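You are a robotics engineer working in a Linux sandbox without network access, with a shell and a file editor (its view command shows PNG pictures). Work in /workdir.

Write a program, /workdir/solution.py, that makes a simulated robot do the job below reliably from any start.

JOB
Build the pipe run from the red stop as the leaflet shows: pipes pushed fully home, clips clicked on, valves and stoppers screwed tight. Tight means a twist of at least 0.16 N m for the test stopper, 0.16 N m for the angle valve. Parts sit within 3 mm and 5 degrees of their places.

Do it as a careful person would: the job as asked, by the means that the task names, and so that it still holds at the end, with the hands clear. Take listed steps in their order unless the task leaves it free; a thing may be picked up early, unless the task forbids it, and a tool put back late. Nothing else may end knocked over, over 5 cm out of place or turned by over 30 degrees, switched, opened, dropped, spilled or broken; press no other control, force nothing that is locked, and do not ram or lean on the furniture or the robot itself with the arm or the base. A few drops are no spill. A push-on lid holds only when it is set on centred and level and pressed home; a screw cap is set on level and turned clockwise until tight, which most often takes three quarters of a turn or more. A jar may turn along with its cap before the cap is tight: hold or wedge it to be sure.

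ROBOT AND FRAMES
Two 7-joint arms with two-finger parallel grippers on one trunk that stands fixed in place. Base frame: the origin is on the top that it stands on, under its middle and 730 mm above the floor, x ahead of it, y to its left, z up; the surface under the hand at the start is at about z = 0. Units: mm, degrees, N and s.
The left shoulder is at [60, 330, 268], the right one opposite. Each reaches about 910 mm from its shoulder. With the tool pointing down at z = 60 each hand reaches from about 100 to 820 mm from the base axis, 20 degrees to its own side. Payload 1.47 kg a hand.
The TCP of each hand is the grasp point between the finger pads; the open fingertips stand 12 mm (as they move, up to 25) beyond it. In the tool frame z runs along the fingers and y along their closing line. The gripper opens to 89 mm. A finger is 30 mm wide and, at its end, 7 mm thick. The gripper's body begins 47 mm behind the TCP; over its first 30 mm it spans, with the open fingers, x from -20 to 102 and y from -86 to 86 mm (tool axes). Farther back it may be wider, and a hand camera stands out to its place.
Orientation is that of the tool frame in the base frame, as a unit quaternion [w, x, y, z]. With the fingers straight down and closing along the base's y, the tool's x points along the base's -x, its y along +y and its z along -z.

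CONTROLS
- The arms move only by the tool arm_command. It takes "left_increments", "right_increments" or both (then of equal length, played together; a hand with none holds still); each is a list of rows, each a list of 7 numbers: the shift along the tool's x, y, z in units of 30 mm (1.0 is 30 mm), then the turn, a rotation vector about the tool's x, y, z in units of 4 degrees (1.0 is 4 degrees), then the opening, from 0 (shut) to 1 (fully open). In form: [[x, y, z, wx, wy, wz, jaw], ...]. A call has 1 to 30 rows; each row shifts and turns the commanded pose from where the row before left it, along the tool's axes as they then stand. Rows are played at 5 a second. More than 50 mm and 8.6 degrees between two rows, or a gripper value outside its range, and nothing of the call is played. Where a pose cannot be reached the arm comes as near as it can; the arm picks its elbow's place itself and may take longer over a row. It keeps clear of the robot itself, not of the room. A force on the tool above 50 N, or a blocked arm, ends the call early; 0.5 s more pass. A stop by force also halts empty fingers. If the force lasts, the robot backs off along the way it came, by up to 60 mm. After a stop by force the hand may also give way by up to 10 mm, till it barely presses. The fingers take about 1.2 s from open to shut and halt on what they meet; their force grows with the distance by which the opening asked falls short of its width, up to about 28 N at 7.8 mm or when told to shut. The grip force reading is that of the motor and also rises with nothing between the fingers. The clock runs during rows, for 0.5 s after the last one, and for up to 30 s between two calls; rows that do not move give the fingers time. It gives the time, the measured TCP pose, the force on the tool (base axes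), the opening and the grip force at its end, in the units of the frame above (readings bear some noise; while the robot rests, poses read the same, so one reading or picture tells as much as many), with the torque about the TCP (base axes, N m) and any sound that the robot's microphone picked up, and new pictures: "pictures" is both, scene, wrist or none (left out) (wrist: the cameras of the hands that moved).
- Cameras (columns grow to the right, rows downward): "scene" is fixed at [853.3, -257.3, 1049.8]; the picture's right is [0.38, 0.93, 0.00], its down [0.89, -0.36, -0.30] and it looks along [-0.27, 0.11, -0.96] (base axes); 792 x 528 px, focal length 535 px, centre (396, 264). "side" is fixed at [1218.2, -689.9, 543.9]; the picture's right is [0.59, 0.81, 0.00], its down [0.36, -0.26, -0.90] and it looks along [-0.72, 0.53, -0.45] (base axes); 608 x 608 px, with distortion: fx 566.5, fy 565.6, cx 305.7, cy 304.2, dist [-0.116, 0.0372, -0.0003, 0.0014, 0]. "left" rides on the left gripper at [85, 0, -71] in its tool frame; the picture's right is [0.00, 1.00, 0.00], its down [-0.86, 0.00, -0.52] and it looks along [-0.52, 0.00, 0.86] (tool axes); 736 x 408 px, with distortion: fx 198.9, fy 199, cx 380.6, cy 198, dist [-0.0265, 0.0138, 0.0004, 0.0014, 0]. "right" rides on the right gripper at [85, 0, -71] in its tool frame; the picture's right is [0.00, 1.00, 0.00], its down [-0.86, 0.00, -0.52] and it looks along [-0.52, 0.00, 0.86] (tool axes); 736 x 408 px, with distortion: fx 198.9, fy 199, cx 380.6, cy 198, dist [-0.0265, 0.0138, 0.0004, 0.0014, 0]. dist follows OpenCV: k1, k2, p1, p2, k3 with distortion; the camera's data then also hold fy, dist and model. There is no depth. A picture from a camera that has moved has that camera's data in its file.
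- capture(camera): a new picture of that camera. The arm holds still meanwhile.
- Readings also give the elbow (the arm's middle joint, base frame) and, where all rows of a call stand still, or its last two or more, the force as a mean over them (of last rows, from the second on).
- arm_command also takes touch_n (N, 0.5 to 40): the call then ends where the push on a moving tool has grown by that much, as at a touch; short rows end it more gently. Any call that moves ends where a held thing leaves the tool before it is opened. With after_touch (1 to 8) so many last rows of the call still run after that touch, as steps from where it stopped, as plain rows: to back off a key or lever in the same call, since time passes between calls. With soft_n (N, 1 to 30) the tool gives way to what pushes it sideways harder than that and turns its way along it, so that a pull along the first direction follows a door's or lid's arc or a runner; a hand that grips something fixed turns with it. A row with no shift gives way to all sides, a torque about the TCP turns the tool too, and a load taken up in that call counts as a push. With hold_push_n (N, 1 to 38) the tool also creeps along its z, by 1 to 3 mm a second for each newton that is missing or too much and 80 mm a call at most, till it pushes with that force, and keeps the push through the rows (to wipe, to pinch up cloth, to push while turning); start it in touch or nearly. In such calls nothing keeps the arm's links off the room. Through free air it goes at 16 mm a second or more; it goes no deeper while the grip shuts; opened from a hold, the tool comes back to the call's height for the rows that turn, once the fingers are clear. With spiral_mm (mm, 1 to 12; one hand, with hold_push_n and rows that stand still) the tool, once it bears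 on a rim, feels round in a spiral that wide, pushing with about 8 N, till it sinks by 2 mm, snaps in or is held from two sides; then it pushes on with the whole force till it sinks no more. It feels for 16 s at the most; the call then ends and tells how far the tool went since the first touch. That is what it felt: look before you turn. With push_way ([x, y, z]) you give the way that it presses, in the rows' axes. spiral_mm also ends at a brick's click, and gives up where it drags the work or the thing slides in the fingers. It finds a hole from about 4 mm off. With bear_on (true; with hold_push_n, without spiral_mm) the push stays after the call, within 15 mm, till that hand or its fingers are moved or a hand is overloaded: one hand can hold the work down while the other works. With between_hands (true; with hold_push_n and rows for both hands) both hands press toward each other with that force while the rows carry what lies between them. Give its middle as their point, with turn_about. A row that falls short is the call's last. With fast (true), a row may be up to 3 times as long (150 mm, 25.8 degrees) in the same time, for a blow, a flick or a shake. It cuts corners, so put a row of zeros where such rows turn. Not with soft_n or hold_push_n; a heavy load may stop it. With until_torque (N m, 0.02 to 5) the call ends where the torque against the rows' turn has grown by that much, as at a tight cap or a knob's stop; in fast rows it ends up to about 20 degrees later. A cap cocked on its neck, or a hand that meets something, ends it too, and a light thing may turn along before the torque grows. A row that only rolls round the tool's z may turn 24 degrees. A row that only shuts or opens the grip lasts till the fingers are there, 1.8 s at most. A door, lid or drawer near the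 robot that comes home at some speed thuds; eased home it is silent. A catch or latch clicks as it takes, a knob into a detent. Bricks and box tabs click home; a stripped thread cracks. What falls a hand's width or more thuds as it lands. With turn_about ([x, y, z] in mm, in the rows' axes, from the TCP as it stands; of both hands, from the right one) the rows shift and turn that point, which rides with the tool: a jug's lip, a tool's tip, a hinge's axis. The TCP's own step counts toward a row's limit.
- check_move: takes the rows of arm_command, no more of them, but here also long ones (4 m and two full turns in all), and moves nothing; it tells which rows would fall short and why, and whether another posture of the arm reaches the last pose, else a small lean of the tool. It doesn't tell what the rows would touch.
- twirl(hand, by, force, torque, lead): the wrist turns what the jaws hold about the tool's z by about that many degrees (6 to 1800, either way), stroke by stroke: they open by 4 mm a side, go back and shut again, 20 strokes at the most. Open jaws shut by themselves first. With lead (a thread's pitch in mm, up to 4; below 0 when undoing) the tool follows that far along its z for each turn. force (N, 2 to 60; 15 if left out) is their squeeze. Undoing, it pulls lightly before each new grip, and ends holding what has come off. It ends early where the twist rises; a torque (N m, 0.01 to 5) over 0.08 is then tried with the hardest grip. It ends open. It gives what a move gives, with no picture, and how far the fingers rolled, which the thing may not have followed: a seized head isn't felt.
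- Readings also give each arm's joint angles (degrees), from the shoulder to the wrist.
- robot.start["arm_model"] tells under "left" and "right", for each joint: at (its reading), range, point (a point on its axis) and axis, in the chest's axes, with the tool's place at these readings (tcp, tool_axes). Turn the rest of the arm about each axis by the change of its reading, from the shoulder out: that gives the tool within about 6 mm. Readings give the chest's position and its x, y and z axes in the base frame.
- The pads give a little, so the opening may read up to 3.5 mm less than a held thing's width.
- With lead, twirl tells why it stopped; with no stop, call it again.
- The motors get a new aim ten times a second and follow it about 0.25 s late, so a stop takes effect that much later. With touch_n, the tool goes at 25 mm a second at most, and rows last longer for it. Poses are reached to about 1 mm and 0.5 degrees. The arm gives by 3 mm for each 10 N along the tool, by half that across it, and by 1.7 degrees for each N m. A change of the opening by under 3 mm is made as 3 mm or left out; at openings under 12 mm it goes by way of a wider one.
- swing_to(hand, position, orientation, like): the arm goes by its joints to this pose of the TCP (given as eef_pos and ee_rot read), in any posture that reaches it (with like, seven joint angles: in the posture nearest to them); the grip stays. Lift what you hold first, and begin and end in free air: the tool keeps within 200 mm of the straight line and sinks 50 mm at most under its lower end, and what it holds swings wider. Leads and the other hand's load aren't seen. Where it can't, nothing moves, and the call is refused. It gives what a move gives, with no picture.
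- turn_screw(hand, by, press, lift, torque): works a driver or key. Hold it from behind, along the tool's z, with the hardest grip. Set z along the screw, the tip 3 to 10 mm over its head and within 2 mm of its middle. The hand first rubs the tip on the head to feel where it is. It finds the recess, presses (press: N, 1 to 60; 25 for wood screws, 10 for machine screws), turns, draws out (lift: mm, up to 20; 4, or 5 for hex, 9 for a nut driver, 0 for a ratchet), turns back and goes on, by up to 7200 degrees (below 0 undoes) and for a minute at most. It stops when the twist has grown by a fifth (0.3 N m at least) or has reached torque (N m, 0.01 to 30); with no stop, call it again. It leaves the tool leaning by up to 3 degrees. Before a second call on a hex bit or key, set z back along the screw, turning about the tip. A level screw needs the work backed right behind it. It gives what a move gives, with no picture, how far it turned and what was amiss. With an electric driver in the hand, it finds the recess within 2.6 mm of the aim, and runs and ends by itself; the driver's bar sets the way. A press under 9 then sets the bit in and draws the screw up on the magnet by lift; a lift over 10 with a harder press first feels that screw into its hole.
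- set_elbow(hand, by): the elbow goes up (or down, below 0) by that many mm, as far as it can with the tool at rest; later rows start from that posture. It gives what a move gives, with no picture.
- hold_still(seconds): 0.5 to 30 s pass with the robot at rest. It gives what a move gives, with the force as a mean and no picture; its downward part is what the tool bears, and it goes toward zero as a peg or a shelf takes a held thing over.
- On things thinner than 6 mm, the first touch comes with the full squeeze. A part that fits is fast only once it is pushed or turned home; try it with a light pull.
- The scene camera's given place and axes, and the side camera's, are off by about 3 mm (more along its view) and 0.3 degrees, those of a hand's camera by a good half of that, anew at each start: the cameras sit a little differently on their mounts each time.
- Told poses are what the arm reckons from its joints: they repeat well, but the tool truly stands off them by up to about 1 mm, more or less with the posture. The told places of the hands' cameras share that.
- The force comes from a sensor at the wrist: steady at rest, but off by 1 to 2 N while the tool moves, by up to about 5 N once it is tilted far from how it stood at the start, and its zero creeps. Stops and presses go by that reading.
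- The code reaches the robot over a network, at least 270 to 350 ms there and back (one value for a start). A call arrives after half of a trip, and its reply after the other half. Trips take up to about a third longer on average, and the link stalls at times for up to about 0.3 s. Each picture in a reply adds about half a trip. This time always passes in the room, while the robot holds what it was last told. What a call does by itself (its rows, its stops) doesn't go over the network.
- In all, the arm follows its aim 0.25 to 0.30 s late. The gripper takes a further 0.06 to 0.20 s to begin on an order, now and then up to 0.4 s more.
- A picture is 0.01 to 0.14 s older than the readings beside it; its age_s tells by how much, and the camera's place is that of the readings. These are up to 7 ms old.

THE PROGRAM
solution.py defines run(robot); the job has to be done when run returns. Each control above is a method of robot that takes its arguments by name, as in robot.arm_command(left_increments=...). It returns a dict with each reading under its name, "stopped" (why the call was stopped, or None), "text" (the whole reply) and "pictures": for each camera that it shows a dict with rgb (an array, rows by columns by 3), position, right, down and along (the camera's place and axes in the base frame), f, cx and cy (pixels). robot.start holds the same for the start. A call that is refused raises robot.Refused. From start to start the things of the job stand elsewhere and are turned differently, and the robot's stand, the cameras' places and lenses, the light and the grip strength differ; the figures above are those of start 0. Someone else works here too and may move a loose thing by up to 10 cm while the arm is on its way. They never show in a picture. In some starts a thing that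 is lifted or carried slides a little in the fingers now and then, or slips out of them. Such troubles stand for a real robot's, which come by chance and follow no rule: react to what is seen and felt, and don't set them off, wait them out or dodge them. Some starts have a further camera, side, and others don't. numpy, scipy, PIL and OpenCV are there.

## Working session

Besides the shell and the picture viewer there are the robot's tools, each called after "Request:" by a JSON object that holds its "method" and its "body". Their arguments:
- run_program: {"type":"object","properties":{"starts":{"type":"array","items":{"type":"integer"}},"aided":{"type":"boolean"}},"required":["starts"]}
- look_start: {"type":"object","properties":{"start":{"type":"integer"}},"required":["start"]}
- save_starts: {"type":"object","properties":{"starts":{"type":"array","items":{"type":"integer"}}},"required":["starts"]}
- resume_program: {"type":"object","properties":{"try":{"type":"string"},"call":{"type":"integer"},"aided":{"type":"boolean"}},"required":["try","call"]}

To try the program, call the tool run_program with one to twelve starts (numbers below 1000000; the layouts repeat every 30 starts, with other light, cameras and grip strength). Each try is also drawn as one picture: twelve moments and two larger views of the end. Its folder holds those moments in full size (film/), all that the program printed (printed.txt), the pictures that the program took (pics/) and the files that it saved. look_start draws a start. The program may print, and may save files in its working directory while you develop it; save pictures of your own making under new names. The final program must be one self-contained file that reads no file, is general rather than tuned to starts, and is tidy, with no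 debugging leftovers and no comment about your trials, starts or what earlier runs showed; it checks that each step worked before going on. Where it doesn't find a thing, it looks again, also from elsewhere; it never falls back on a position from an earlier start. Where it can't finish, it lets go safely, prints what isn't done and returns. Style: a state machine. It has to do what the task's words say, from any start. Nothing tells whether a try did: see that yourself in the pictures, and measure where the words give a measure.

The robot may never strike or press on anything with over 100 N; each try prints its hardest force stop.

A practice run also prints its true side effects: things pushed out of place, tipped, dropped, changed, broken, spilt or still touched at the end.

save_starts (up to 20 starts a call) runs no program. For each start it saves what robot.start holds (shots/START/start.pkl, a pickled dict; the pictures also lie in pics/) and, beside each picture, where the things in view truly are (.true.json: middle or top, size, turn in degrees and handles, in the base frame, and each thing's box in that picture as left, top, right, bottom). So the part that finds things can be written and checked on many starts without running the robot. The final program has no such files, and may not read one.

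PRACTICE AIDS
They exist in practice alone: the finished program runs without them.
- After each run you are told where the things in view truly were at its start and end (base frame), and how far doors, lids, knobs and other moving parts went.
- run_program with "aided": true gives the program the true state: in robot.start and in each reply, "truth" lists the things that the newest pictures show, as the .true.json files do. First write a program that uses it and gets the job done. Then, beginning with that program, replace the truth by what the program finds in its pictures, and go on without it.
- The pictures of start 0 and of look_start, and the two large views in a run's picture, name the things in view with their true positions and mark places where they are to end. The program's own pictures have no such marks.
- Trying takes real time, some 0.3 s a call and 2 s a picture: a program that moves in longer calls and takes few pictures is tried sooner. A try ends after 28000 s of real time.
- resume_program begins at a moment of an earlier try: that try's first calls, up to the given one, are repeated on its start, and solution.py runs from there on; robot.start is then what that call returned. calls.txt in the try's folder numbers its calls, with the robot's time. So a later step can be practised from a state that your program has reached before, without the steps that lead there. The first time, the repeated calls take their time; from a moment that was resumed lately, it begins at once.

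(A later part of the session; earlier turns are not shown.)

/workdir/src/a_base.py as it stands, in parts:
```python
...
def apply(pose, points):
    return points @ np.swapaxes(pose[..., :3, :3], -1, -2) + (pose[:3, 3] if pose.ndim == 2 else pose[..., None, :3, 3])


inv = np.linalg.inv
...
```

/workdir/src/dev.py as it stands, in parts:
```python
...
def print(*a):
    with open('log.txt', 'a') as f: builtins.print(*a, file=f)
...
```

```bash
cd /workdir && cat src/c_models.py src/d_vision.py
```

```text
# -------------------------------------------------------- the things of the job
# The bench's and the rail's frames lie on the table, x along the run, away from the red stop.
# A part's frame lies at its foot, z up as it is to be fitted; a pipe's lies in its middle.

BOARD_TOP, RAIL_FLOOR, PIPE_HEIGHT, BLOCK_TOP = 12, 16, 36, 25
RING_TOP, THREAD = 46, 10        # the height of a fitting, and the length that screws into it
RAIL_ON_BENCH = shift(0, 70)
BLOCKS = [shift(x, -100) for x in (-300, -220, 220, 300)]
STATIONS = -190, -70, 50, 170    # where the fittings stand along the rail
SEATS = -130, -10, 110           # where the pipes' middles and the clips sit

BOARD = Shape(box(both(400), both(180), (0, BOARD_TOP)))
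BLOCK = Shape(box(both(17), both(17), (BOARD_TOP, BLOCK_TOP)), bore(8.8, BLOCK_TOP))
CHOCKS = Shape(*[box((e * 188, e * 218), (70 + f * 28, 70 + f * 39.5), (BOARD_TOP, 18.5)) for e in both(1) for f in both(1)],
               *[box((e * 223.5, e * 235), (55, 85), (BOARD_TOP, 18.5)) for e in both(1)])
CRADLES = Shape(*[box((x + e - 4, x + e + 4), (-25 + f * 8, -25 + f * 12.4), (BOARD_TOP, 27.5))
                  for x in (-135, 0, 135) for e in both(34.4) for f in both(1)])
BENCH = Shape(*BOARD.prisms, *CHOCKS.prisms, *CRADLES.prisms, *[prism for at in BLOCKS for prism in BLOCK.at(at)])
RAIL = Shape(box((-222, -208.1), both(26.8), (BOARD_TOP, 34)),
             *[box((-221, 222.4), (f * 23.9, f * 25.8), (24, 24.4)) for f in both(1)],
             *[box((x + e * 9.2, x + e * 11.4), both(22), (RAIL_FLOOR, 22)) for x in SEATS for e in both(1)],
             *[box((x - 3.9, x + 3.9), both(7.2), (RAIL_FLOOR, 28.7)) for x in SEATS], creases=False)
LEAFLET = Shape((np.array([(-6.0, 0), (200, 0), (200, 275), (125, 275)]), -216, 216, spin(Y, 90) @ spin(Z, 90)))


def fitting_shape(*ends):
    sockets = [shift(z=20) @ spin(Y, 90 * end) for end in ends]
    return Shape(rod(13.35, 32.5, 46), bore(10, 46), box(both(17.8), both(21.7), (0, 3.6)),
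                 box(both(11.25), both(11.25), (2, 32.5)), *[bore(1.9, 3.6, shift(y=y)) for y in both(17)],
                 *[rod(11.25, 0, 29.9, socket) for socket in sockets])


TEE_SHAPE, ELBOW_SHAPE = fitting_shape(-1, 1), fitting_shape(1)
PIPE_SHAPE = Shape(rod(7.5, -47.5, 47.5, spin(Y, 90)))
CLIP_SHAPE = Shape(box(both(7.6), both(21.5), (28, 35.9)), *[box(both(7.6), (f * 8.5, f * 21.5), (0, 29)) for f in both(1)])
VALVE_SHAPE = Shape(rod(14.85, 46, 59), rod(11.8, 58, 61.9), bore(6, 61.9), rod(11.3, 17, 47), rod(14.5, 10.1, 18.2, sides=6),
              rod(7.6, 0, 11), rod(4.8, 0, 22.1, shift(z=32) @ spin(Y, 90)))
STOPPER_SHAPE = Shape(rod(13.8, 14, 42.1), rod(11.4, 41, 43.9), rod(14.3, 10, 14.8), rod(7.5, 0, 11))


# ------------------------------------------------------------------- vision

def sample(image, pixels):
    """The image's values at sub-pixel places; zero outside."""
    pixels = np.float32(pixels - 0.5)
    values = cv2.remap(image, pixels.reshape(len(pixels), -1, 2), None, cv2.INTER_LINEAR)
    return values.reshape(*pixels.shape[:-1], *image.shape[2:])


class Picture:
    """A camera's picture, with the direction and strength of the edges in it."""

    def __init__(self, data):
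        self.rgb, self.eye = data["rgb"], np.array(data["position"], float)
        self.axes = np.array([data["right"], data["down"], data["along"]], float)
        self.focal = np.array([data["f"], data.get("fy", data["f"])])
        self.centre, self.lens = np.array([data["cx"], data["cy"]]), data.get("dist", np.zeros(5))
        smooth = cv2.GaussianBlur(np.float32(self.rgb), (0, 0), 0.7)
        gx, gy = (cv2.Scharr(smooth, -1, *order, scale=1 / 32) for order in ((1, 0), (0, 1)))
        self.grain = np.dstack([dot(gx, gx) - dot(gy, gy), 2 * dot(gx, gy), dot(gx, gx) + dot(gy, gy)])
        self.faint = 6 * np.median(self.grain[..., 2]) + 6
        self.clear = np.ones(self.rgb.shape[:2], np.float32)

    def project(self, points):
        seen = (points - self.eye) @ self.axes.T
        x, y = np.moveaxis(np.clip(seen[..., :2] / np.maximum(seen[..., 2:], 1), -2.5, 2.5), -1, 0)
        k1, k2, p1, p2, k3 = self.lens
        r = x * x + y * y
        scale = 1 + r * (k1 + r * (k2 + r * k3)) + 2 * (p1 * y + p2 * x)
        return self.centre + self.focal * np.stack([x * scale + p2 * r, y * scale + p1 * r], -1)

    def cover(self, prisms):
        """Leaves out what these prisms hide."""
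        for prism in prisms:
            hull = cv2.convexHull(np.int32(self.project(corners(prism))))
            cv2.fillConvexPoly(self.clear, hull, 0)
            cv2.polylines(self.clear, [hull], True, 0, 5)

    def expect(self, shape, pose):
        """Where a shape's edges should show: points, pixels, doubled directions, and weights in pixels."""
        points, tangents, lengths = shape.edges(pose, self.eye)
        pixels = self.project(points)
        du, dv = (self.project(points + 0.1 * tangents) - pixels).T * 10
        size = np.hypot(du, dv) + 1e-6
        directions = np.c_[dv * dv - du * du, -2 * du * dv] / size[:, None] ** 2
        return points, tangents, pixels, directions, lengths * size * sample(self.clear, pixels)

    def match(self, shape, pose, reach):
        """Looks across each expected edge for a real one within about reach pixels.

        Returns the points, the directions across, the distances in mm, how well each fits (0 to 1), and the weights.
        """
        points, tangents, pixels, directions, weights = self.expect(shape, pose)
        across = unit(np.cross(tangents, points - self.eye))
        stride = self.project(points + across) - pixels
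        per_mm = np.linalg.norm(stride, axis=1) + 1e-6
        steps = np.arange(-np.ceil(2.5 * reach) - 1, np.ceil(2.5 * reach) + 2)
        grain = sample(self.grain, pixels[:, None] + steps[:, None] * (stride / per_mm[:, None])[:, None])
        energy = np.maximum(dot(grain[..., :2], directions[:, None]), 0)
        before, here, after = np.sqrt(energy[:, :-2]), np.sqrt(energy[:, 1:-1]), np.sqrt(energy[:, 2:])
        peak = (here > before) & (here >= after)
        offsets = steps[1:-1] + peak * (after - before) / np.maximum(4 * here - 2 * before - 2 * after, 1e-6)
        energy, total = energy[:, 1:-1], grain[:, 1:-1, 2] + 1e-6
        fits = peak * (energy / total) ** 3 * energy / (energy + self.faint) * np.exp(-(offsets / reach) ** 2 / 2)
        best = np.arange(len(points)), np.argmax(fits * here ** 0.25, axis=1)
        return points, across, offsets[best] / per_mm, fits[best], weights


FREE = (20, 20, 20, 30, 30, 30)


def refine(shape, pose, pictures, slack=FREE, about=None, reaches=(3, 2, 2, 1.4, 1, 1, 0.8, 0.8)):
    """Draws a shape's pose onto the edges in the pictures.

    slack says how far it is likely to be off along and round the axes of the frame about, or of the shape.
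    """
    about = pose @ shift(*shape.middle) if about is None else about
    own, slack, change = inv(about) @ pose, np.array(slack, float), np.zeros(6)
    for reach in reaches:
        matches = [picture.match(shape, pose, reach) for picture in pictures]
        points, across, distances, fits, weights = map(np.concatenate, zip(*matches))
        levers = np.radians(np.cross(points - about[:3, 3], across))
        rows = np.c_[across @ about[:3, :3], levers @ about[:3, :3]] * slack
        weighted = rows.T * fits * weights / 4
        step = np.linalg.solve(weighted @ rows + np.eye(6), weighted @ distances - change)
        change += step
        about = about @ shift(*(step * slack)[:3]) @ spin((step * slack)[3:])
        pose = about @ own
    return pose


def support(shape, pose, pictures):
    """The share of a shape's edges that the pictures bear out, and the evidence in its favour in pixels."""
    fits, weights = map(np.concatenate, zip(*(picture.match(shape, pose, 0.8)[3:] for picture in pictures)))
    return fits @ weights / (weights.sum() + 30), (fits - 0.16) @ weights


def search(shape, rotations, place, pictures, count, coarse=2):
    """Slides the shape about the place in each of the rotations; returns the poses that lie best on the edges."""
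    half = 36 // coarse
    offsets = np.mgrid[-20:21:2, -20:21:2, -14:15:3.5].reshape(3, -1).T
    poses = shift(*place) @ rotations @ shift(*-shape.middle)
    scores = np.zeros((len(poses), len(offsets)), np.float32)
    for picture in pictures:
        field = picture.grain[..., :2] * (picture.clear / (picture.grain[..., 2] + picture.faint))[..., None]
        field = cv2.resize(field, None, fx=1 / coarse, fy=1 / coarse, interpolation=cv2.INTER_AREA)
        padded = np.pad(field, [[half], [half], [0]])
        windows = np.lib.stride_tricks.sliding_window_view(padded, (2 * half + 1,) * 2, axis=(0, 1))
        slides = (picture.project(place + offsets) - picture.project(place)) / coarse + half + 0.5
        for score, pose in zip(scores, poses):
            _, _, pixels, directions, weights = picture.expect(shape, pose)
            u, v = np.clip(np.int32(pixels / coarse), 0, np.array(field.shape[1::-1]) - 1).T
            votes = np.tensordot(np.float32(directions * weights[:, None]), windows[v, u], 2)
            score += sample(votes, slides) - 0.3 / coarse * weights.sum()
    return [moved(poses[k], offsets[scores[k].argmax()]) for k in np.argsort(-scores.max(1))[:count]]
```

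```bash
cd /workdir && cat src/e_survey.py src/f_kinds.py
```

```text
# ------------------------------------------------------------------- survey

def tint(picture, points):
    """The logarithm of the colours that show at these points."""
    return np.log(np.float32(sample(picture.rgb, picture.project(points))) + 8)


def find_bench(picture):
    """The bench's pose as the picture shows it: a greenish oblong on warm wood, with the rail on it."""
    points = grid((100, 1000), (-850, 850), 5, BOARD_TOP)
    colours = tint(picture, points)
    warmth = colours[..., 0] - colours[..., 1]
    warmth = np.clip(warmth, *np.percentile(warmth, (15, 55)))
    finds = []
    for yaw in range(0, 180, 3):
        local = np.abs(apply(spin(Z, -yaw), grid(both(480), both(480), 5)))
        beyond = np.maximum(local[..., 0] - 400, local[..., 1] - 180)
        response = cv2.filter2D(warmth, -1, np.float32(np.sign(beyond) * (np.abs(beyond) < 40)))
        x, y, _ = points.reshape(-1, 3)[response.argmax()]
        finds.append((response.max(), yaw, x, y))
    _, yaw, x, y = max(finds)
    poses = [refine(BOARD, shift(x, y) @ spin(Z, yaw + turn), [picture], (9, 9, 0, 0, 0, 2), reaches=(5, 4, 3, 2))
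             for turn in (0, 180)]
    poses = [refine(BENCH, pose, [picture], (3, 3, 6, 0.4, 0.4, 0.5)) for pose in poses]
    return max(poses, key=lambda pose: support(RAIL, pose @ RAIL_ON_BENCH, [picture])[1] + support(BENCH, pose, [picture])[1])


def blur(image, sigma):
    return cv2.GaussianBlur(np.float32(image), (0, 0), sigma)


def grown(image, radius):
    return cv2.dilate(np.float32(image), cv2.getStructuringElement(cv2.MORPH_ELLIPSE, (2 * radius + 1,) * 2))


def shades(picture, bench, points):
    """Lightness, redness and blueness at these points of the bench's frame, against the board's own colour."""
    board = apply(bench, grid((-390, 390), (-170, 170), 10, BOARD_TOP))
    grey = np.median(tint(picture, board)[sample(picture.clear, picture.project(board)) > 0.9], axis=0)
    red, light, blue = np.moveaxis(tint(picture, apply(bench, points)) - grey, -1, 0)
    return light, red - light, blue - light


def find_leaflet(picture, bench):
    """The pose of the leaflet's lower edge in the bench's frame, or None."""
    points = grid((-500, 500), (186, 400), 2)
    light, _, blue = shades(picture, bench, points)
    _, labels, stats, _ = cv2.connectedComponentsWithStats(np.uint8(blur((blue > -0.06) & (light > -0.2), 1.5) > 0.7))
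    wide = [label for label, stat in enumerate(stats) if label and stat[cv2.CC_STAT_WIDTH] > 150]
    if not wide:
        return None
    sheet = points[np.isin(labels, wide)]
    left, right = (sheet[np.argmax(sheet @ (way, -1.5, 0))] for way in (-1, 1))
    return placed(spin(Z, bearing(right - left)), (left + right) / 2)


def find_spots(picture, bench, known):
    """The places in the bench's frame where each material shows beside the known prisms, the likeliest first."""
    picture.cover([(outline, low, high, bench @ pose) for outline, low, high, pose in known])
    points = grid((-580, 580), (-210, 300), 2, 28)
    free = sample(picture.clear, picture.project(apply(bench, points)))
    light, red, blue = shades(picture, bench, points)
    colours = dict(blue=(blue > 0.3) & (red < -0.2), brass=(blue < -0.55) & (red < 0.62),
                   copper=(red > 0.32) & (red < 0.8), white=(light > 0.3) & (red < 0.07) & (blue > 0))
    spots = {}
    for material, colour in colours.items():
        spots[material] = peaks(points, colour * free, 55 if material == "copper" else 32)
        free = free * (1 - grown(blur(colour, 2) > (0.8 if material == "white" else 0.5), 6))
    # Chrome has no colour of its own: it shows as edges that run in more than one direction.
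    slope = np.dstack(np.gradient(blur(light, 0.6)))
    slope = unit(slope) * (np.clip(np.linalg.norm(slope, axis=2) / 0.04 - 1, 0, 1) * free)[..., None]
    a, b = np.moveaxis(slope, 2, 0)
    spots["chrome"] = peaks(points, blur(a * a + b * b, 4) - np.hypot(blur(a * a - b * b, 4), blur(2 * a * b, 4)), 32)
    return spots


def peaks(points, shown, radius):
    """The middles of the part-sized patches in a map, the strongest first."""
    density, places = blur(shown, 7) - blur(shown, 20), []
    for peak in sorted(map(tuple, np.argwhere((density == grown(density, 14)) & (density > 0.04))), key=density.item)[::-1]:
        place = points[peak]
        for _ in range(3):
            place = np.average(points, (0, 1), shown * (np.linalg.norm(points - place, axis=-1) < radius))
        if place[1] > -190 and all(np.linalg.norm(place - other) > 25 for other in places):
            places.append(place)
    return places


# ------------------------------------------------------------------- grasps

@cache
def hand_points(width, leeway):
    """Points on the hand, in the tool frame, as it shuts on a width from a leeway on each side."""
    tip, inner, outer = fingertip(width), width / 2, width / 2 + leeway
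    slices = [(tip, both(15), (inner, outer + 7), 5), (tip - 6, both(15), (inner, outer + 10), 7),
              (tip - 12, both(15), (inner, outer + 13), 10), (tip - 22, both(15), (inner, outer + 13), 10),
              (tip - 36, both(18), (inner, outer + 15), 12), (tip - 50, both(19), (inner, outer + 29), 13),
              (tip - 66, both(20), (inner, outer + 43), 14), (-45, both(22), (6, 44), 15), (-47, (64, 104), (7, 21), 14),
              (-81, (-60, 106), (8, 23), 17), (-85, both(38), (30, 56), 20), (-122, (-60, 60), (10, 48), 20),
              (-175, both(50), (12, 58), 25), (-235, both(62), (15, 62), 31), (-300, both(62), (15, 62), 31)]
    half = np.vstack([grid(xs, ys, step, z).reshape(-1, 3) for z, xs, ys, step in slices])
    return np.vstack([half, half * (1, -1, 1)])


def finger_prisms(gap):
    tip, inner = fingertip(gap), gap / 2
    return [box(both(half), (side * inner, side * (inner + thick)), (tip - back, tip - front))
            for side in both(1) for half, thick, front, back in ((15, 8, 0, 36), (18, 30, 36, 66))]


# A grasp: the tool's pose in the part's frame, the width it shuts on, and how much less surely it holds than the best.
GRASP = np.dtype([("pose", float, (4, 4)), ("width", float), ("flaw", float)])


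def grasps_on(width, headings, heights, patch, bulk=None, leans=(0, 15, 30, 45, 60, 70, 90, 120, 150, 180)):
    """The grasps across a width whose pads lie well on the patch, given as (x, z), and keep off the bulk."""
    tip, hand = fingertip(width), hand_points(width, 6)
    patch, hand = grid(*patch, 1).reshape(-1, 3)[:, [0, 2, 1]], hand[hand[:, 2] > -50]
    grasps, headings, flips = [], turns(Z, headings), turns(Z, (0, 180))
    for height, lean, aside, depth in product(heights, leans, (0, -7, 7), (13, 9, 5.5, 2, -1.5)):
        pose = shift(z=height) @ spin(Y, lean) @ DOWN @ shift(aside, 0, depth - tip)
        touched = apply(inv(pose), patch)
        touched = touched[(np.abs(touched[:, 0]) < 13) & (touched[:, 2] < tip - 2)]
        spread = np.linalg.norm(touched.std(0)) if len(touched) > 3 else 0
        if spread > 2.5:
            flaw = 6 / spread + abs(aside) / 14 + np.linalg.norm(touched.mean(0) - Z * (tip - 9)) / 12
            grasps += [(turned @ flip, width, flaw) for turned in headings @ pose
                       if bulk is None or bulk.outside(apply(turned, hand)).min() > 1.2 for flip in flips]
    return np.array(grasps, GRASP)


@dataclass(eq=False)
class Kind:
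    name: str
    material: str
    shape: Shape
    plain: float        # the share of its edges that shows in a good fit
    downs: tuple        # the directions in its frame that may point down when it rests; the first is how it is fitted
    twins: tuple        # the turns about its z after which it fits as before
    grasps: np.ndarray
    screws: bool = False

    def rests(self):
        """The poses in which it rests on a level top at the origin."""
        rests = [tipped(down, -Z) for down in self.downs]
        return np.array([shift(*-apply(rest, self.shape.middle)[:2], -apply(rest, self.shape.points)[:, 2].min()) @ rest
                         for rest in rests])


def lying(rolls, pitch):
    return [apply(spin(Z, roll) @ spin(Y, pitch), X) for roll in rolls]


ROUND = range(0, 360, 15)
RING = (0, 0), (33, 46)
ELBOW = Kind("elbow", "brass", ELBOW_SHAPE, 0.5, (-Z, *lying((90, 270), -12), *lying([180], -7), X, Z), (0,),
             grasps_on(26.7, ROUND, [40], RING, Shape(*ELBOW_SHAPE.prisms[2:])))
TEE = Kind("tee", "brass", TEE_SHAPE, 0.5, (-Z, *lying((90, 270), -12), X, Z), (0, 180),
           grasps_on(26.7, ROUND, [40], RING, Shape(*TEE_SHAPE.prisms[2:])))
PIPE = Kind("pipe", "copper", PIPE_SHAPE, 0.5, (-Z,), (0, 180),
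            grasps_on(15, (0, 180), [0], (both(47), (0, 0)), leans=(0, 15)))
CLIP = Kind("clip", "white", CLIP_SHAPE, 0.7, (-Z, X, -X, Y, Z), (0, 180),
            np.r_[grasps_on(43, (0, 180), (14, 28), (both(7), (0, 36))),
                  grasps_on(15.5, (90, 270), [30], (both(21), (28, 36)))])
VALVE = Kind("valve", "chrome", VALVE_SHAPE, 0.33, (-Z, *lying((180, 124, 236, 67, 293), 3)), range(0, 360, 30),
             grasps_on(29.7, ROUND, [53], ((0, 0), (46, 59)), Shape(rod(23, 0, 37))), screws=True)
STOPPER = Kind("stopper", "blue", STOPPER_SHAPE, 0.5, (-Z, *lying([0], -1), Z), range(0, 360, 30),
               grasps_on(27.8, ROUND, (24, 35), ((0, 0), (12, 42))), screws=True)
KINDS = ELBOW, TEE, PIPE, CLIP, VALVE, STOPPER
```

```bash
cd /workdir && cat src/g_world.py src/h_planner.py src/dev.py; cat /tmp/s20.py
```

```text
# -------------------------------------------------------------------- world

class Terrain:
    """The height of what stands on the table, seen from above, as it is and widened by some margins."""

    CORNER, SIZE, MARGINS = np.array([100, -800]), (800, 1600), (2, 4, 8)

    def __init__(self, prisms):
        heights = np.zeros(self.SIZE, np.float32)
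        for prism in prisms:
            low, high = self.cells(corners(prism).min(0) - 1), self.cells(corners(prism).max(0) + 2)
            window = heights[low[0]:high[0], low[1]:high[1]]
            cells = np.argwhere(window > -1) + low + self.CORNER
            tops = Shape(prism).exit(np.c_[cells, np.zeros(len(cells))], Z[None]) if len(cells) else window
            np.maximum(window, tops.reshape(window.shape), out=window)
        self.heights = {0: heights, **{margin: grown(heights, margin) for margin in self.MARGINS}}

    def cells(self, points):
        return tuple(np.clip(np.int32(points[..., k] - self.CORNER[k] + 0.5), 0, self.SIZE[k] - 1) for k in (0, 1))

    def above(self, points, margin=0):
        """How far the lowest of the points stays above the terrain."""
        return np.min(points[..., 2] - self.heights[margin][self.cells(points)], axis=-1)

    def room(self, points):
        """How many of the margins the points keep."""
        return sum(self.above(points, margin) > 1 for margin in self.MARGINS)


def recognise(kinds, place, pictures, ground, thorough=True):
    """The kind and pose of the part near a place, if the pictures show one of these kinds there."""
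    finds = []
    for tumbled in (False, True)[:1 + thorough]:
        for kind in kinds:
            rests = [tipped(down, -Z) for down in (spread(70) if tumbled else kind.downs)]
            rotations = every(turns(Z, range(0, 360, 20 if tumbled else 15)), rests)
            for pose in search(kind.shape, rotations, place, pictures, *((24, 4) if tumbled else (6, 2))):
                if tumbled:
                    pose = refine(kind.shape, pose, pictures, reaches=(7, 5, 4))
                pose = refine(kind.shape, pose, pictures)
                share, evidence = support(kind.shape, pose, pictures)
                sunk = max(0, -ground.above(apply(pose, kind.shape.points)) - 2.5)
                finds.append((evidence - 25 * sunk, share / kind.plain, kind, pose))
        evidence, plain, kind, pose = max(finds, key=lambda find: find[0])
        if plain > 0.87:
            break
    return kind, pose, plain, evidence, tumbled


def spread(count):
    """Directions spread evenly over the sphere."""
    height, angle = 1 - (2 * np.arange(count) + 1) / count, 2.4 * np.arange(count)
    return np.c_[np.sqrt(1 - height ** 2) * np.cos(angle), np.sqrt(1 - height ** 2) * np.sin(angle), height]


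# ----------------------------------------------------------------- planning

@dataclass
class Hop:
    """One carry: an arm takes the part with a grasp and sets it down, at its goal or to take it afresh."""
    cost: float
    arm: Arm
    grasp: np.void
    target: np.ndarray
    final: bool


class Planner:
    """Finds the carries that bring a part from how it lies to its goal."""

    HOP_COST = 5

    def __init__(self, arms, terrain, bench, kind, goal, entry, luck):
        self.arms, self.terrain, self.kind, self.goal, self.entry, self.luck = arms, terrain, kind, goal, entry, luck
        spots = [bench @ shift(*spot) for spot in grid(both(350), (-130, 140), 45, BOARD_TOP).reshape(-1, 3)]
        yaws, outline = turns(Z, range(0, 360, 20)), kind.shape.points[::5]
        stages = [every(every(spots, yaws), [rest]) for rest in kind.rests()]
        self.stages = [poses[terrain.above(apply(poses, outline), 8) > -1] for poses in stages]
        if kind.screws:
            holes = every(bench @ BLOCKS @ shift(z=BLOCK_TOP - THREAD), yaws)
            self.stages[0] = holes[terrain.above(apply(holes, outline[outline[:, 2] > THREAD]), 4) > -1]

    def strain(self, arm, tools, widths):
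        """How awkward it is to hold the tool so, infinite where it can't be done, and the leeway for the fingers."""
        costs, leeways = np.full(len(tools), np.inf), np.zeros(len(tools))
        lean, ease = angle_between(tools[:, :3, 2], -Z), np.zeros(len(tools))
        upright = (lean < 73) & (np.abs(tools[:, 2, 1]) < 0.18)
        ease[upright] = arm.ease(tools[upright])
        for width, (leeway, extra) in product(np.unique(widths), ((6, 0), (3, 2))):
            left = np.flatnonzero((widths == width) & (ease > 0) & np.isinf(costs))
            room = self.terrain.room(apply(tools[left], hand_points(width, leeway)))
            costs[left], leeways[left] = extra + np.array([np.inf, 2, 0.7, 0])[np.int32(room)], leeway
        return costs + 3 * np.exp(-np.maximum(ease, 0) / 8) + (lean / 55) ** 2 + 5 * np.abs(tools[:, 2, 1]), leeways

    def best(self, arm, grasps, costs, targets, offsets=((0, 0, 0),)):
        """For each target, the cheapest of the grasps with which the arm can put the part there."""
        tools, widths = every(targets, grasps["pose"]), np.tile(grasps["width"], len(targets))
        strain = np.max([self.strain(arm, shift(*offset) @ tools, widths)[0] for offset in offsets], axis=0)
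        totals = strain.reshape(len(targets), -1) + costs + self.luck(strain.shape).reshape(len(targets), -1)
        return [(total.min(), grasps[total.argmin()], target) for total, target in zip(totals, targets)
                if np.isfinite(total.min())]

    def holds(self, pose):
        """For each arm, the grasps by which it can take the part as it lies, with their costs."""
        grasps = self.kind.grasps
        for arm in self.arms:
            costs = self.strain(arm, pose @ grasps["pose"], grasps["width"])[0] + grasps["flaw"]
            yield arm, grasps[np.isfinite(costs)], costs[np.isfinite(costs)]

    def finishes(self, arm, grasps, costs):
        if self.kind.screws:
            axial = (angle_between(grasps["pose"][:, :3, 2], -Z) < 3) & (np.hypot(*grasps["pose"][:, :2, 3].T) < 2)
            grasps, costs = grasps[axial], costs[axial]
        few = np.argsort(costs)[:300]
        goals = self.goal @ turns(Z, self.kind.twins)
        return [Hop(cost, arm, grasp, target, True) for cost, grasp, target
                in (self.best(arm, grasps[few], costs[few], goals, (0 * X, self.entry)) if len(few) else [])]

    def stopovers(self, arm, grasps, costs, pose, stages):
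        if not len(stages):
            return []
        tools = stages[0] @ grasps["pose"]
        flat = apply(tools, hand_points(30, 3)[::3])[..., 2].min(1) > BOARD_TOP
        usable = np.flatnonzero(flat & (tools[:, 2, 2] < -0.3) & (np.abs(tools[:, 2, 1]) < 0.18))
        few = usable[np.argsort(costs[usable] + 3 * tools[usable, 2, 2])[:max(10, 4000 // len(stages))]]
        return [Hop(cost + (np.linalg.norm((target - pose)[:2, 3]) + 1.5 * np.linalg.norm((target - self.goal)[:2, 3])) / 250,
                    arm, grasp, target, False)
                for cost, grasp, target in (self.best(arm, grasps[few], costs[few], stages) if len(few) else [])]

    def route(self, holds, pose, stops):
        """The first carry of the cheapest way with so many stops, bearing the cost of all; None if there is none."""
        if stops == 0:
            hops = [hop for hold in holds for hop in self.finishes(*hold)]
        else:
            tries = [hop for hold, stages in product(holds, self.stages[:1] if stops == 1 else self.stages[1:])
                     for hop in self.stopovers(*hold, pose, stages)]
            tries.sort(key=lambda hop: hop.cost)
            hops = []
            for hop in tries[:4] + tries[4::len(tries) // 16 + 1]:
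                onward = self.route(list(self.holds(hop.target)), hop.target, stops - 1)
                if onward:
                    hops.append(replace(hop, cost=hop.cost + self.HOP_COST + onward.cost))
                if len(hops) == 4:
                    break
        return min(hops, key=lambda hop: hop.cost, default=None)

    def plan(self, pose, hold=None):
        """The next carry for a part that lies at a pose, or that is in a hand already."""
        holds, hops = [hold] if hold else list(self.holds(pose)), []
        for stops in range(3):
            hops += filter(None, [self.route(holds, pose, stops)])
            if hops and min(hop.cost for hop in hops) < 9 * (stops + 1) + 3:
                break
        return min(hops, key=lambda hop: hop.cost, default=None)


import pickle, builtins
def print(*a):
    with open('log.txt', 'a') as f: builtins.print(*a, file=f)
def show(a, tag=''):
    r = a.readings; p = a.pose(); w, f, bend, roll = a.posture(p)
    extra = [l for l in r['text'].split('\n') if not l.startswith(('left_', 'right_', 'chest', 'time_s', 'left joints', 'right joints'))]
    print(a.name[0], tag, np.round(a.aim[:3, 3], 1), '->', p[:3, 3], 'a%.1f' % np.linalg.norm(turn_of(inv(a.aim) @ p)), 'F', a.force(), 'M', a.read('moment'), 'gap', a.gap(),
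          'J', np.round(a.read('joint angles')).astype(int), '(%d %d)' % (bend, roll), 't', r['time_s'], ' | '.join(extra))
def truth(a, *names):
    T = [t for t in a.robot.capture(camera='scene')['truth'] if any(n in t['name'] for n in names)]
    for t in T: print('   T', t['name'], t['centre'], t['yaw'], t['tilt'], t['foot_top_z'])
    return T
def U(a): return np.array([np.cos(np.radians(a)), np.sin(np.radians(a)), 0])
def arms(robot):
    rd = dict(robot.start)
    if 'arm_model' not in robot.start: robot.start['arm_model'] = {h: {'point': [[60, s * 330, 0]]} for h, s in (('left', 1), ('right', -1))}
    return Arm(robot, 'left', rd), Arm(robot, 'right', rd)
def frame(z, x, origin):
    P = np.eye(4); P[:3, :3] = np.c_[x, np.cross(z, x), z]; P[:3, 3] = origin; return P
def snap(a, name):
    q = a.robot.capture(camera=a.name); pickle.dump(q['pictures'][a.name], open(name + '.pkl', 'wb'))
def low(T, gap):
    t = fingertip(gap); return apply(T, np.array([[x, y, t] for x in (-15, 15) for y in (-gap / 2 - 7, gap / 2 + 7)]))[:, 2].min()
def pad(): pass
import sys,time; sys.path.insert(0,'/workdir')
from dv import *
R=pickle.load(open('/workdir/layouts.pkl','rb')); K={k.name:k for k in KINDS}
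class A(Arm):
    def __init__(s,n,sd): s.name=n; s.shoulder=np.array([60,330.*sd,268]); s.side=sd
arms=[A('left',1),A('right',-1)]
ST=[(ELBOW,shift(-190,0,16),12),(PIPE,shift(-130.5,0,36),21),(TEE,shift(-70,0,16),22),(PIPE,shift(-10.5,0,36),21),(TEE,shift(50,0,16),22),(PIPE,shift(109.5,0,36),21),(ELBOW,shift(170,0,16)@spin(Z,180),22)]
ST+=[(CLIP,shift(x,0,16),0) for x in SEATS]+[(VALVE,shift(x,0,56),0) for x in(-70,50)]+[(STOPPER,shift(x,0,56),0) for x in(-190,170)]
for s in map(int,sys.argv[1:]):
    Wb,L,Lf=R[s]; L=[[K[n],P,False] for n,P in L]; rail=Wb@RAIL_ON_BENCH; txt=''; t0=time.time(); tm=0
    for kind,g,e in ST:
        c=sorted([l for l in L if l[0] is kind and not l[2]],key=lambda l:l[1][1,3])
        if not c: txt+=' (%s missing)'%kind.name; continue
        part=c[0]; T=Terrain(BENCH.at(Wb)+RAIL.at(rail)+LEAFLET.at(Lf)+[p for l in L if l is not part for p in l[0].shape.at(l[1])])
        t1=time.time(); pl=Planner(arms,T,Wb,kind,rail@g,e*Y,np.zeros); pose=part[1]; txt+=' '+kind.name[0]+':'
        for n in range(4):
            t2=time.time(); h=pl.plan(pose); tm=max(tm,time.time()-t2)
            if h is None: txt+='FAIL(%d %d t%d)'%(*apply(inv(Wb),pose[:3,3])[:2],angle_between(pose[:3,2],Z)); break
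            lw=pl.strain(h.arm,(pose@h.grasp['pose'])[None],h.grasp['width'][None])[1][0]
            txt+=h.arm.name[0].upper()+('%.0f'%h.cost if n==0 else '')+('n' if lw<6 else '')
            if kind is CLIP and n==0 and h.final: txt+='!'
            pose=h.target
            if h.final: break
        part[1]=rail@g; part[2]=True
    print(s,txt,'%.0fs max %.0f'%(time.time()-t0,tm),flush=True)
```

View /workdir/start0/pics/000_scene.png

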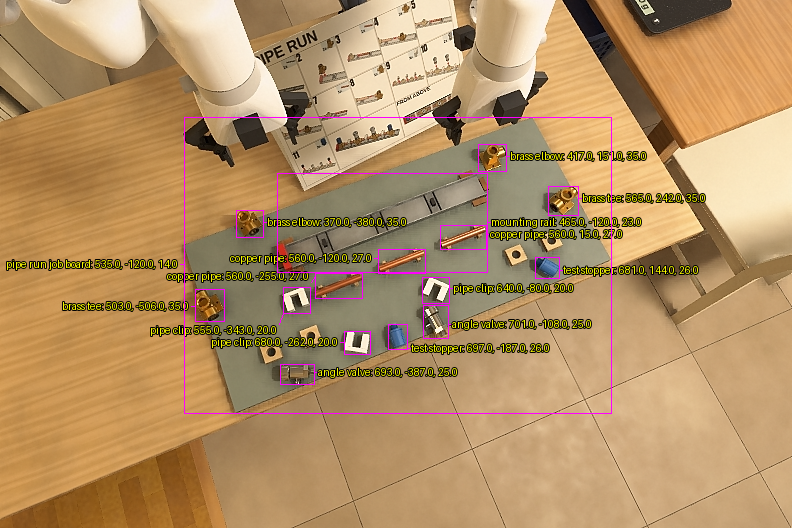

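```bash
cd /workdir && cat dv.py pr vlib.py truthlib.py; cat src/t_valve.py src/t_clip.py src/t_collect.py; cat models0.py | head -60; ls runs shots/1 shots/1/pics
```

```text
import sys,os
def build(*mods):
    g={'__name__':'dv'}
    exec(''.join(open(f'/workdir/src/{m}.py').read() for m in mods),g); return g
globals().update(build('a_base','b_shapes','c_models','d_vision','e_survey','f_kinds','g_world','h_planner'))
from vlib import *
def draw(p,items,ctr=None,sc=4,half=50,dots=True):
    if ctr is None: ctr=apply(items[0][1],items[0][0].middle)
    m=p.project(np.array(ctr,float))
    A=np.array([[sc,0,sc*(half-m[0]+.5)-.5],[0,sc,sc*(half-m[1]+.5)-.5]])
    im=cv2.warpAffine(p.rgb[:,:,::-1],A,(int(2*half*sc),int(2*half*sc)),flags=cv2.INTER_CUBIC)
    for shape,pose in items if dots else []:
        P,_,d,f,w=p.match(shape,pose,0.8)
        for q,ff,ww in zip((p.project(P)-m+half)*sc-.5,f,w):
            if ww>0.05 and np.abs(q).max()<3000: cv2.circle(im,(int(q[0]*16),int(q[1]*16)),int(10+sc*2),(0,255,0) if ff>.3 else (255,0,255),-1,cv2.LINE_AA,4)
    return im
from scipy.spatial import cKDTree
def fitdims(fn,q,samples,slack,iters=6,zero_mean=None,prior=2.0,reaches=(2,1.4,1,1,.8,.8),about=None):
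    """samples: list of [pose, pictures]; q dict of dims"""
    names=list(q); q={k:v+0.013*np.sin(i*1.7+1) for i,(k,v) in enumerate(q.items())}; slack=np.array(slack,float)
    P0=[s[0].copy() for s in samples]
    for it in range(iters):
        M=fn(**q); tree=cKDTree(M.points); D=[]
        for n in names:
            for eps in (1e-4,-1e-4):
                M2=fn(**{**q,n:q[n]+eps})
                if len(M2.points)==len(M.points): break
            D.append((M2.points-M.points)/eps if len(M2.points)==len(M.points) else 0*M.points)
        D=np.array(D); H=np.eye(len(names))/prior**2; b=np.zeros(len(names)); back=[]
        for s in samples:
            pose,pics=s[:2]
            P,A,d,f,w=map(np.concatenate,zip(*[p.match(M,pose,reaches[min(it,len(reaches)-1)]) for p in pics]))
            i=tree.query(apply(inv(pose),P))[1]; Al=A@pose[:3,:3]
            Jq=np.einsum('knj,nj->nk',D[:,i],Al); Jp=np.c_[Al,np.radians(np.cross(M.points[i]-M.middle,Al))]*slack; W=f*w/4
            Hp=inv((Jp.T*W)@Jp+np.eye(6)); C=(Jq.T*W)@Jp; bp=(Jp.T*W)@d
            H+=(Jq.T*W)@Jq-C@Hp@C.T; b+=(Jq.T*W)@d-C@Hp@bp; back.append((Hp,C,bp))
        if zero_mean is not None:
            m=np.mean([(inv(p0)@s[0])[:3,3]+(slack*(Hp@bp))[:3] for s,p0,(Hp,C,bp) in zip(samples,P0,back)],0); G=np.mean([-(slack[:,None]*(Hp@C.T))[:3] for Hp,C,bp in back],0)
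            H+=zero_mean*G.T@G; b+=-zero_mean*G.T@m
        dq=np.linalg.solve(H,b)
        for n,x in zip(names,dq): q[n]+=x
        for s,(Hp,C,bp) in zip(samples,back):
            st=slack*(Hp@(bp-C.T@dq)); s[0]=s[0]@shift(*M.middle)@shift(*st[:3])@spin(st[3:])@shift(*-M.middle)
    M=fn(**q); sd=np.sqrt(np.diag(inv(H)))
    print({n:(round(float(q[n]),2)) for n in names},'sd',sd.round(2),'support %.3f'%np.mean([support(M,*s[:2])[0] for s in samples]))
    return q
#!/bin/bash
d=runs/${2:-$(ls runs | tail -1)}
cat $d/log.txt | sed 's/the force on the tool changed by as much as was asked.*got/TOUCH/; s/ (right hand)//; s/ (left hand)//; s/  */ /g' | cut -c1-${1:-300}
import pickle,cv2,json,numpy as np,glob
def loadpic(p):
    j=json.load(open(p+'.json')); c={k:(np.array(v) if isinstance(v,list) else v) for k,v in j.items()}; c['rgb']=np.ascontiguousarray(cv2.imread(p+'.png')[:,:,::-1]); return c
def views(run):
    L=pickle.load(open(f'/workdir/runs/{run}/views.pkl','rb'))
    for e in L: e['pic']['rgb']=cv2.imdecode(e['pic']['rgb'],1)
    return [L[i:i+3] for i in range(0,len(L),3)]
def sheet(ims,n,path='/workdir/v/a.png'):
    ims=list(ims)
    while len(ims)%n: ims.append(ims[0]*0)
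    cv2.imwrite(path,np.vstack([np.hstack(ims[i:i+n]) for i in range(0,len(ims),n)]))
import json,glob,numpy as np
def things(s):
    out=[]
    for f in glob.glob(f'/workdir/shots/{s}/pics/*.true.json'):
        for t in json.load(open(f))['things']:
            if not any(o['name']==t['name'] and np.allclose(o['centre'],t['centre'],atol=2) for o in out): out.append(t)
    return out


def run(robot):
    l, r = arms(robot)
    l.opening = 0
    for k in range(12):
        l.move(l.aim @ spin(Z, 3), rest=2); print(l.read('moment'), l.force(), l.gap(), [x for x in l.readings['text'].split('\n') if 'heard' in x])
    truth(l, 'valve', 'tee')


def run(robot):
    l, r = arms(robot)
    T = placed(spin(Z, -20) @ DOWN, [571, 180, 12 + 36 - 14 + 24])
    l.move(moved(T, Z * 90)); show(l, 'over'); l.call('set_elbow', hand='left', by=150); show(l, 'elbow')
    l.move(moved(T, Z * 40)); snap(l, 'c0')
    l.settle(moved(T, Z * 20)); print(l.feel(-20 * Z)); l.grip(0); show(l, 'grip'); snap(l, 'c1')
    l.nudge(Z * 70)
    S = placed(spin(Z, -89.6) @ DOWN, [467.3, 66, T[2, 3] + 4])
    l.move(moved(S, Z * 70)); l.settle(moved(S, Z * 40)); show(l, 'above'); snap(l, 'c2')
    truth(l, 'clip')
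    print(l.feel(-45 * Z, 3)); show(l, 'touch')
    for k in range(22):
        l.nudge(-1.5 * Z, rest=2); show(l, 'push')
        if l.force()[2] > 38: break
    truth(l, 'clip')
    l.nudge(Z * l.force()[2] / 2.6, rest=2); show(l, 'relax')
    for k in range(3):
        l.nudge(Z * 1, rest=2); show(l, 'pull')
    l.nudge(-3 * Z)
    l.grip(60); l.nudge(Z * 50); snap(l, 'c3')
    truth(l, 'clip')
    pad()


def park(a):
    P = placed(spin(Z, -40 * -a.side) @ DOWN, [330, 540 * a.side, 330])
    q = np.roll(Rotation.from_matrix(P[:3, :3]).as_quat(), 1)
    a.call('swing_to', hand=a.name, position=P[:3, 3].tolist(), orientation=q.tolist(), like=[60, -60, -60, 125, -45, 100, 0]); a.aim = a.pose(); show(a, 'park'); print(a.read('elbow'))
def run(robot):
    l, r = arms(robot)
    for a in (l, r): park(a)
    T = robot.capture(camera='scene')['truth']
    if 'side' in robot.start['pictures']: robot.capture(camera='side')
    y0 = np.mean([t['centre'][1] for t in T if 'copper' in t['name']])
    T = [t for t in T if any(k in t['name'] for k in ('brass', 'clip', 'valve', 'stopper'))]
    T += [dict(name='rail', centre=[465, y0 + d, 25]) for d in (-190, 170)] + [dict(name='pipe', centre=[560, y0, 27])]
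    log = []
    for a in (l, r):
        q = robot.check_move(**{a.name + '_increments': [[5, 0, 0, 0, 0, 0, 1], [25, 0, 0, 0, 0, 0, 1], [-30, 0, 0, 0, 0, 0, 1]]}); print({k: v for k, v in q.items() if k != 'truth'})
        q = robot.check_move(**{a.name + '_increments': [[5, 0, 0, 0, 0, 0, 1], [0, 0, 3, 0, 0, 20, 1]]}); print({k: v for k, v in q.items() if k != 'truth'})
        mine = sorted([t for t in T if (t['centre'][1] > 0) == (a is l)], key=lambda t: -abs(t['centre'][1]))
        for t in mine:
            c = np.array(t['centre'], float); az = bearing(c - a.shoulder)
            if c[0] < 440: az = -90 * a.side if (c[1] - 330 * a.side) * a.side < 0 else 80 * a.side
            for k, d in enumerate(((-75, 70), (-25, 0), (-75, -70))):
                P = placed(spin(Z, az) @ DOWN, [c[0], c[1], 88]) @ shift(*d, 0)
                try: a.travel(P, 120 if k == 0 else 0)
                except Setback as e: print('SETBACK', e)
                show(a, t['name'][-5:])
                q = robot.capture(camera=a.name)
                pic = dict(q['pictures'][a.name]); pic['rgb'] = cv2.imencode('.png', pic['rgb'])[1]
                log.append(dict(target=t, pic=pic, truth=q['truth'], pose=a.pose(), hand=a.name, gap=a.gap()))
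        a.nudge(Z * 100); park(a)
    pickle.dump(log, open('views.pkl', 'wb'))
from dv import *
ALONG_X=spin(Y,90); ALONG_Y=spin(X,-90)
def fitting(ends,px=18,py=22,pz=3,bw=11,bz=33,rr=13.4,top=46,br=8.5,sr=11,sz=20.3,sl=30,hy=16.5,hr=2,col=27):
    P=[box(both(px),both(py),(0,pz)),box(both(bw),both(bw),(pz-1,bz)),rod(rr,bz,top),bore(br,top)]
    P+=[bore(hr,pz,shift(0,y)) for y in both(hy)]
    for e in ends:
        A=shift(0,0,sz)@spin(Y,90*e)
        P+=[rod(sr,0,sl,A),bore(7.7,sl,A)]
    return Shape(*P)
def tee(**k): return fitting((-1,1),**k)
def elbow(**k): return fitting((1,),**k)
def clip(w=8,b=21.5,h=36,s=8.3,k=28):
    return Shape(box(both(w),both(b),(k,h)),*[box(both(w),(e*s,e*b),(0,k+1)) for e in (-1,1)])
def valve(tr=7.2,t1=11.6,hx=15,h1=19.4,br=11.9,b1=47.5,hr=15,top=62,nr=5,nz=34,nl=22,ph=0,ch=2,cr=13,dr=4,nozzle=True):
    P=[rod(tr,0,t1+1),rod(hx,t1,h1,spin(Z,ph),6),rod(br,h1-1,b1+1),rod(hr,b1,top-ch),rod(cr,top-ch-1,top),bore(dr,top)]
    if nozzle: P+=[rod(nr,0,nl,shift(0,0,nz)@spin(Y,90))]
    return Shape(*P)
def stopper(tr=7.2,t1=11,fr=14.5,f1=15,br=13.5,top=44,ch=2,cr=11.5):
    return Shape(rod(tr,0,t1+1),rod(fr,t1,f1),rod(br,f1-1,top-ch),rod(cr,top-ch-1,top))
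def centred(shape,turn,c): return shift(*c)@turn@shift(*-shape.middle)
def fib(n):
    k=np.arange(n)+.5; z=1-2*k/n; a=k*2.39996; r=np.sqrt(1-z*z); return np.c_[r*np.cos(a),r*np.sin(a),z]
def handcam(e,base='given'):
    c=dict(e['pic']); return Picture(c)
AL=unit(np.array([-.5173,0,.8558])); DN=np.cross(AL,Y)
FING=Shape(*[b for s in(-1,1) for b in (box((-15.58,-15.57),(s*45.12,s*45.13),(-22,8)),box((-12,11),(s*45.12,s*45.13),(11.04,11.05)))])
def offset_of(c):
    p=Picture(dict(c,position=[85,0,-71],right=Y,down=DN,along=AL))
    return refine(FING,np.eye(4),[p],(3,3,3,0,0,0),np.eye(4),(5,4,3,2,1.4,1,1))[:3,3]
RUNS=[r[5:] for r in sorted(glob.glob('runs/02[78]*'))]
def dataset(run):
    G=views(run); V=[e for g in G for e in g]
    for h in('left','right'):
        o=np.median([offset_of(e['pic']) for e in V if e['hand']==h][::3],0)-(-.12,.06,.41)
        for e in V:
            if e['hand']==h: e['off']=o
    return G
def cam(e,base='given',cal=True):
    c=dict(e['pic']); T=e['pose']; o=e['off']*cal
    if base=='given': c['position']=np.array(c['position'])-T[:3,:3]@o
    else: c.update(position=apply(T,np.array([85,0,-71])-o),right=T[:3,:3]@Y,down=T[:3,:3]@DN,along=T[:3,:3]@AL)
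    p=Picture(c)
    p.cover([(o_,l,h,T@P) for o_,l,h,P in [box(both(16),(s*44,s*60),(-25,12)) for s in(-1,1)]+[box(both(20),(s*40,s*86),(-60,-18)) for s in(-1,1)]])
    return p
runs:
002_start1
004_start1
005_start1
006_start1
007_start1
008_start1
009_start1
010_start1
011_start1
012_start1
013_start1
014_start1
015_start1
016_start1
017_start10
017_start9
018_start10
018_start9
019_start1
020_start1
021_start1
022_start1
023_start1
024_start1
025_start1
026_start1
027_start2
027_start22
028_start13
028_start14
028_start24
028_start26
028_start29
028_start5

shots/1:
pics
start.pkl

shots/1/pics:
000_left.json
000_left.png
000_left.true.json
000_right.json
000_right.png
000_right.true.json
000_scene.json
000_scene.png
000_scene.true.json
000_side.json
000_side.png
000_side.true.json
```

```bash
cd /workdir && export OMP_NUM_THREADS=1 OPENBLAS_NUM_THREADS=1 && cat > /tmp/s21.py <<'E'
import sys,time; sys.path.insert(0,'/workdir')
from dv import *
R=pickle.load(open('/workdir/layouts.pkl','rb')); K={k.name:k for k in KINDS}
class A(Arm):
    def __init__(s,n,sd): s.name=n; s.shoulder=np.array([60,330.*sd,268]); s.side=sd
arms=[A('left',1),A('right',-1)]
Wb,L,Lf=R[1]; print(Wb[:3,3])
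for n,P in L: print(n,apply(inv(Wb),apply(P,K[n].shape.middle)).round(),P[:3,2].round(2),P[:3,3].round())
E
python /tmp/s21.py; (python /tmp/s20.py 3 4 5 6 7 8 9 > /tmp/o1.txt &  python /tmp/s20.py 10 11 12 13 14 15 16 > /tmp/o2.txt; wait; cat /tmp/o1.txt /tmp/o2.txt)
```

```text
[535. -20.   0.]
elbow [-300.  147.   35.] [0. 0. 1.] [ 392. -315.   12.]
pipe [-135.  -25.   27.] [0. 0. 1.] [ 560. -155.   27.]
tee [-373.  -74.   35.] [0. 0. 1.] [ 609. -393.   12.]
pipe [  0. -25.  27.] [0. 0. 1.] [560. -20.  27.]
tee [ 244. -149.   35.] [0. 0. 1.] [684. 224.  12.]
pipe [135. -25.  27.] [0. 0. 1.] [560. 115.  27.]
elbow [279. 137.  35.] [0. 0. 1.] [396. 265.  12.]
clip [ -66. -162.   20.] [0.24 0.97 0.  ] [ 693. -103.   20.]
clip [ 151. -109.   20.] [ 0.37 -0.93  0.  ] [637. 148.  20.]
clip [292.  19.  20.] [-0.81 -0.59  0.  ] [531. 283.  20.]
stopper [-258. -123.   26.] [-0.98 -0.17 -0.03] [ 680. -274.   27.]
valve [-132. -163.   25.] [ 0.26 -0.96  0.05] [ 687. -123.   25.]
valve [376.  11.  25.] [ 0.91 -0.42  0.05] [495. 366.  25.]
stopper [  10. -136.   26.] [-0.42  0.91 -0.03] [680. -30.  27.]
3  e:R2 p:FAIL(-135 -25 t0) t:R2 p:L2 t:L2 p:R2 e:L2 c:R14R c:R19R c:L13R v:R26RR v:L26LL s:R13R s:R12L 16s max 3
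4  e:R2 p:R2 t:R2 p:L2 t:L3 p:R2 e:L2 c:R13L c:L19Ln c:L20L v:R25RR v:L30nLL s:R13R s:FAIL(328 -135 t91) 18s max 3
5  e:R2 p:R2 t:R2 p:L1 t:L2 p:R1 e:L2 c:FAIL(-113 -125 t89) c:L13L c:L12L v:R19nR v:L13L s:R20RR s:L13L 15s max 6
6  e:L2 p:R2 t:R2 p:L2 t:L2 p:R2 e:R2 c:R4! c:R19L c:L14L v:R17nR v:L26RL s:R12R s:L14L 12s max 2
7  e:R2 p:L2 t:R2 p:R1 t:L2 p:L2 e:L2 c:R9n! c:L18L c:L13L v:R17nR v:L17nL s:R13R s:L22RL 16s max 8
8  e:R2 p:R2 t:R2 p:L2 t:L2 p:R2 e:L2 c:R5! c:L14L c:L15R v:L26LR v:L28nLL s:R13R s:R14L 12s max 2
9  e:R2 p:R2 t:R2 p:L2 t:L2 p:R2 e:R2 c:R6! c:R5! c:L8! v:R17nR v:L26LL s:R14R s:L13L 9s max 2
10  e:R2 p:R2 t:R2 p:L2 t:L2 p:R2 e:R3 c:R6! c:R5! c:L8! v:R14R v:L13L s:R16R s:L13L 8s max 2
11  e:R2 p:L2 t:R2 p:R1 t:L3 p:L2 e:L2 c:R7! c:L12L c:L19L v:R26RR v:L17nR s:R13R s:L21LL 22s max 7
12  e:R2 p:R2 t:R2 p:L2 t:L2 p:R2 e:L2 c:R20LR c:L11R c:L14L v:R27LR v:L18nL s:R21RR s:L15nL 20s max 6
13  e:L2 p:L1 t:R2 p:R1 t:L2 p:L2 e:L11L c:R6! c:L21LL c:L20LL v:R26RR v:L18nL s:R13R s:L25nLL 22s max 6
14  e:R2 p:R2 t:R2 p:L2 t:L2 p:R2 e:L2 c:L12L c:L13R c:L20R v:R13R v:L17L s:R13R s:L20LL 20s max 8
15  e:R2 p:R2 t:L2 p:L2 t:L2 p:R2 e:L2 c:R8! c:R8! c:R20R v:R14R v:L26LL s:R14R s:L20RL 19s max 7
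16  e:R2 p:R2 t:R2 p:L2 t:L3 p:R2 e:R2 c:R12R c:L20R c:L7! v:R26RR v:L28RL s:R14R s:L15L 14s max 3
```

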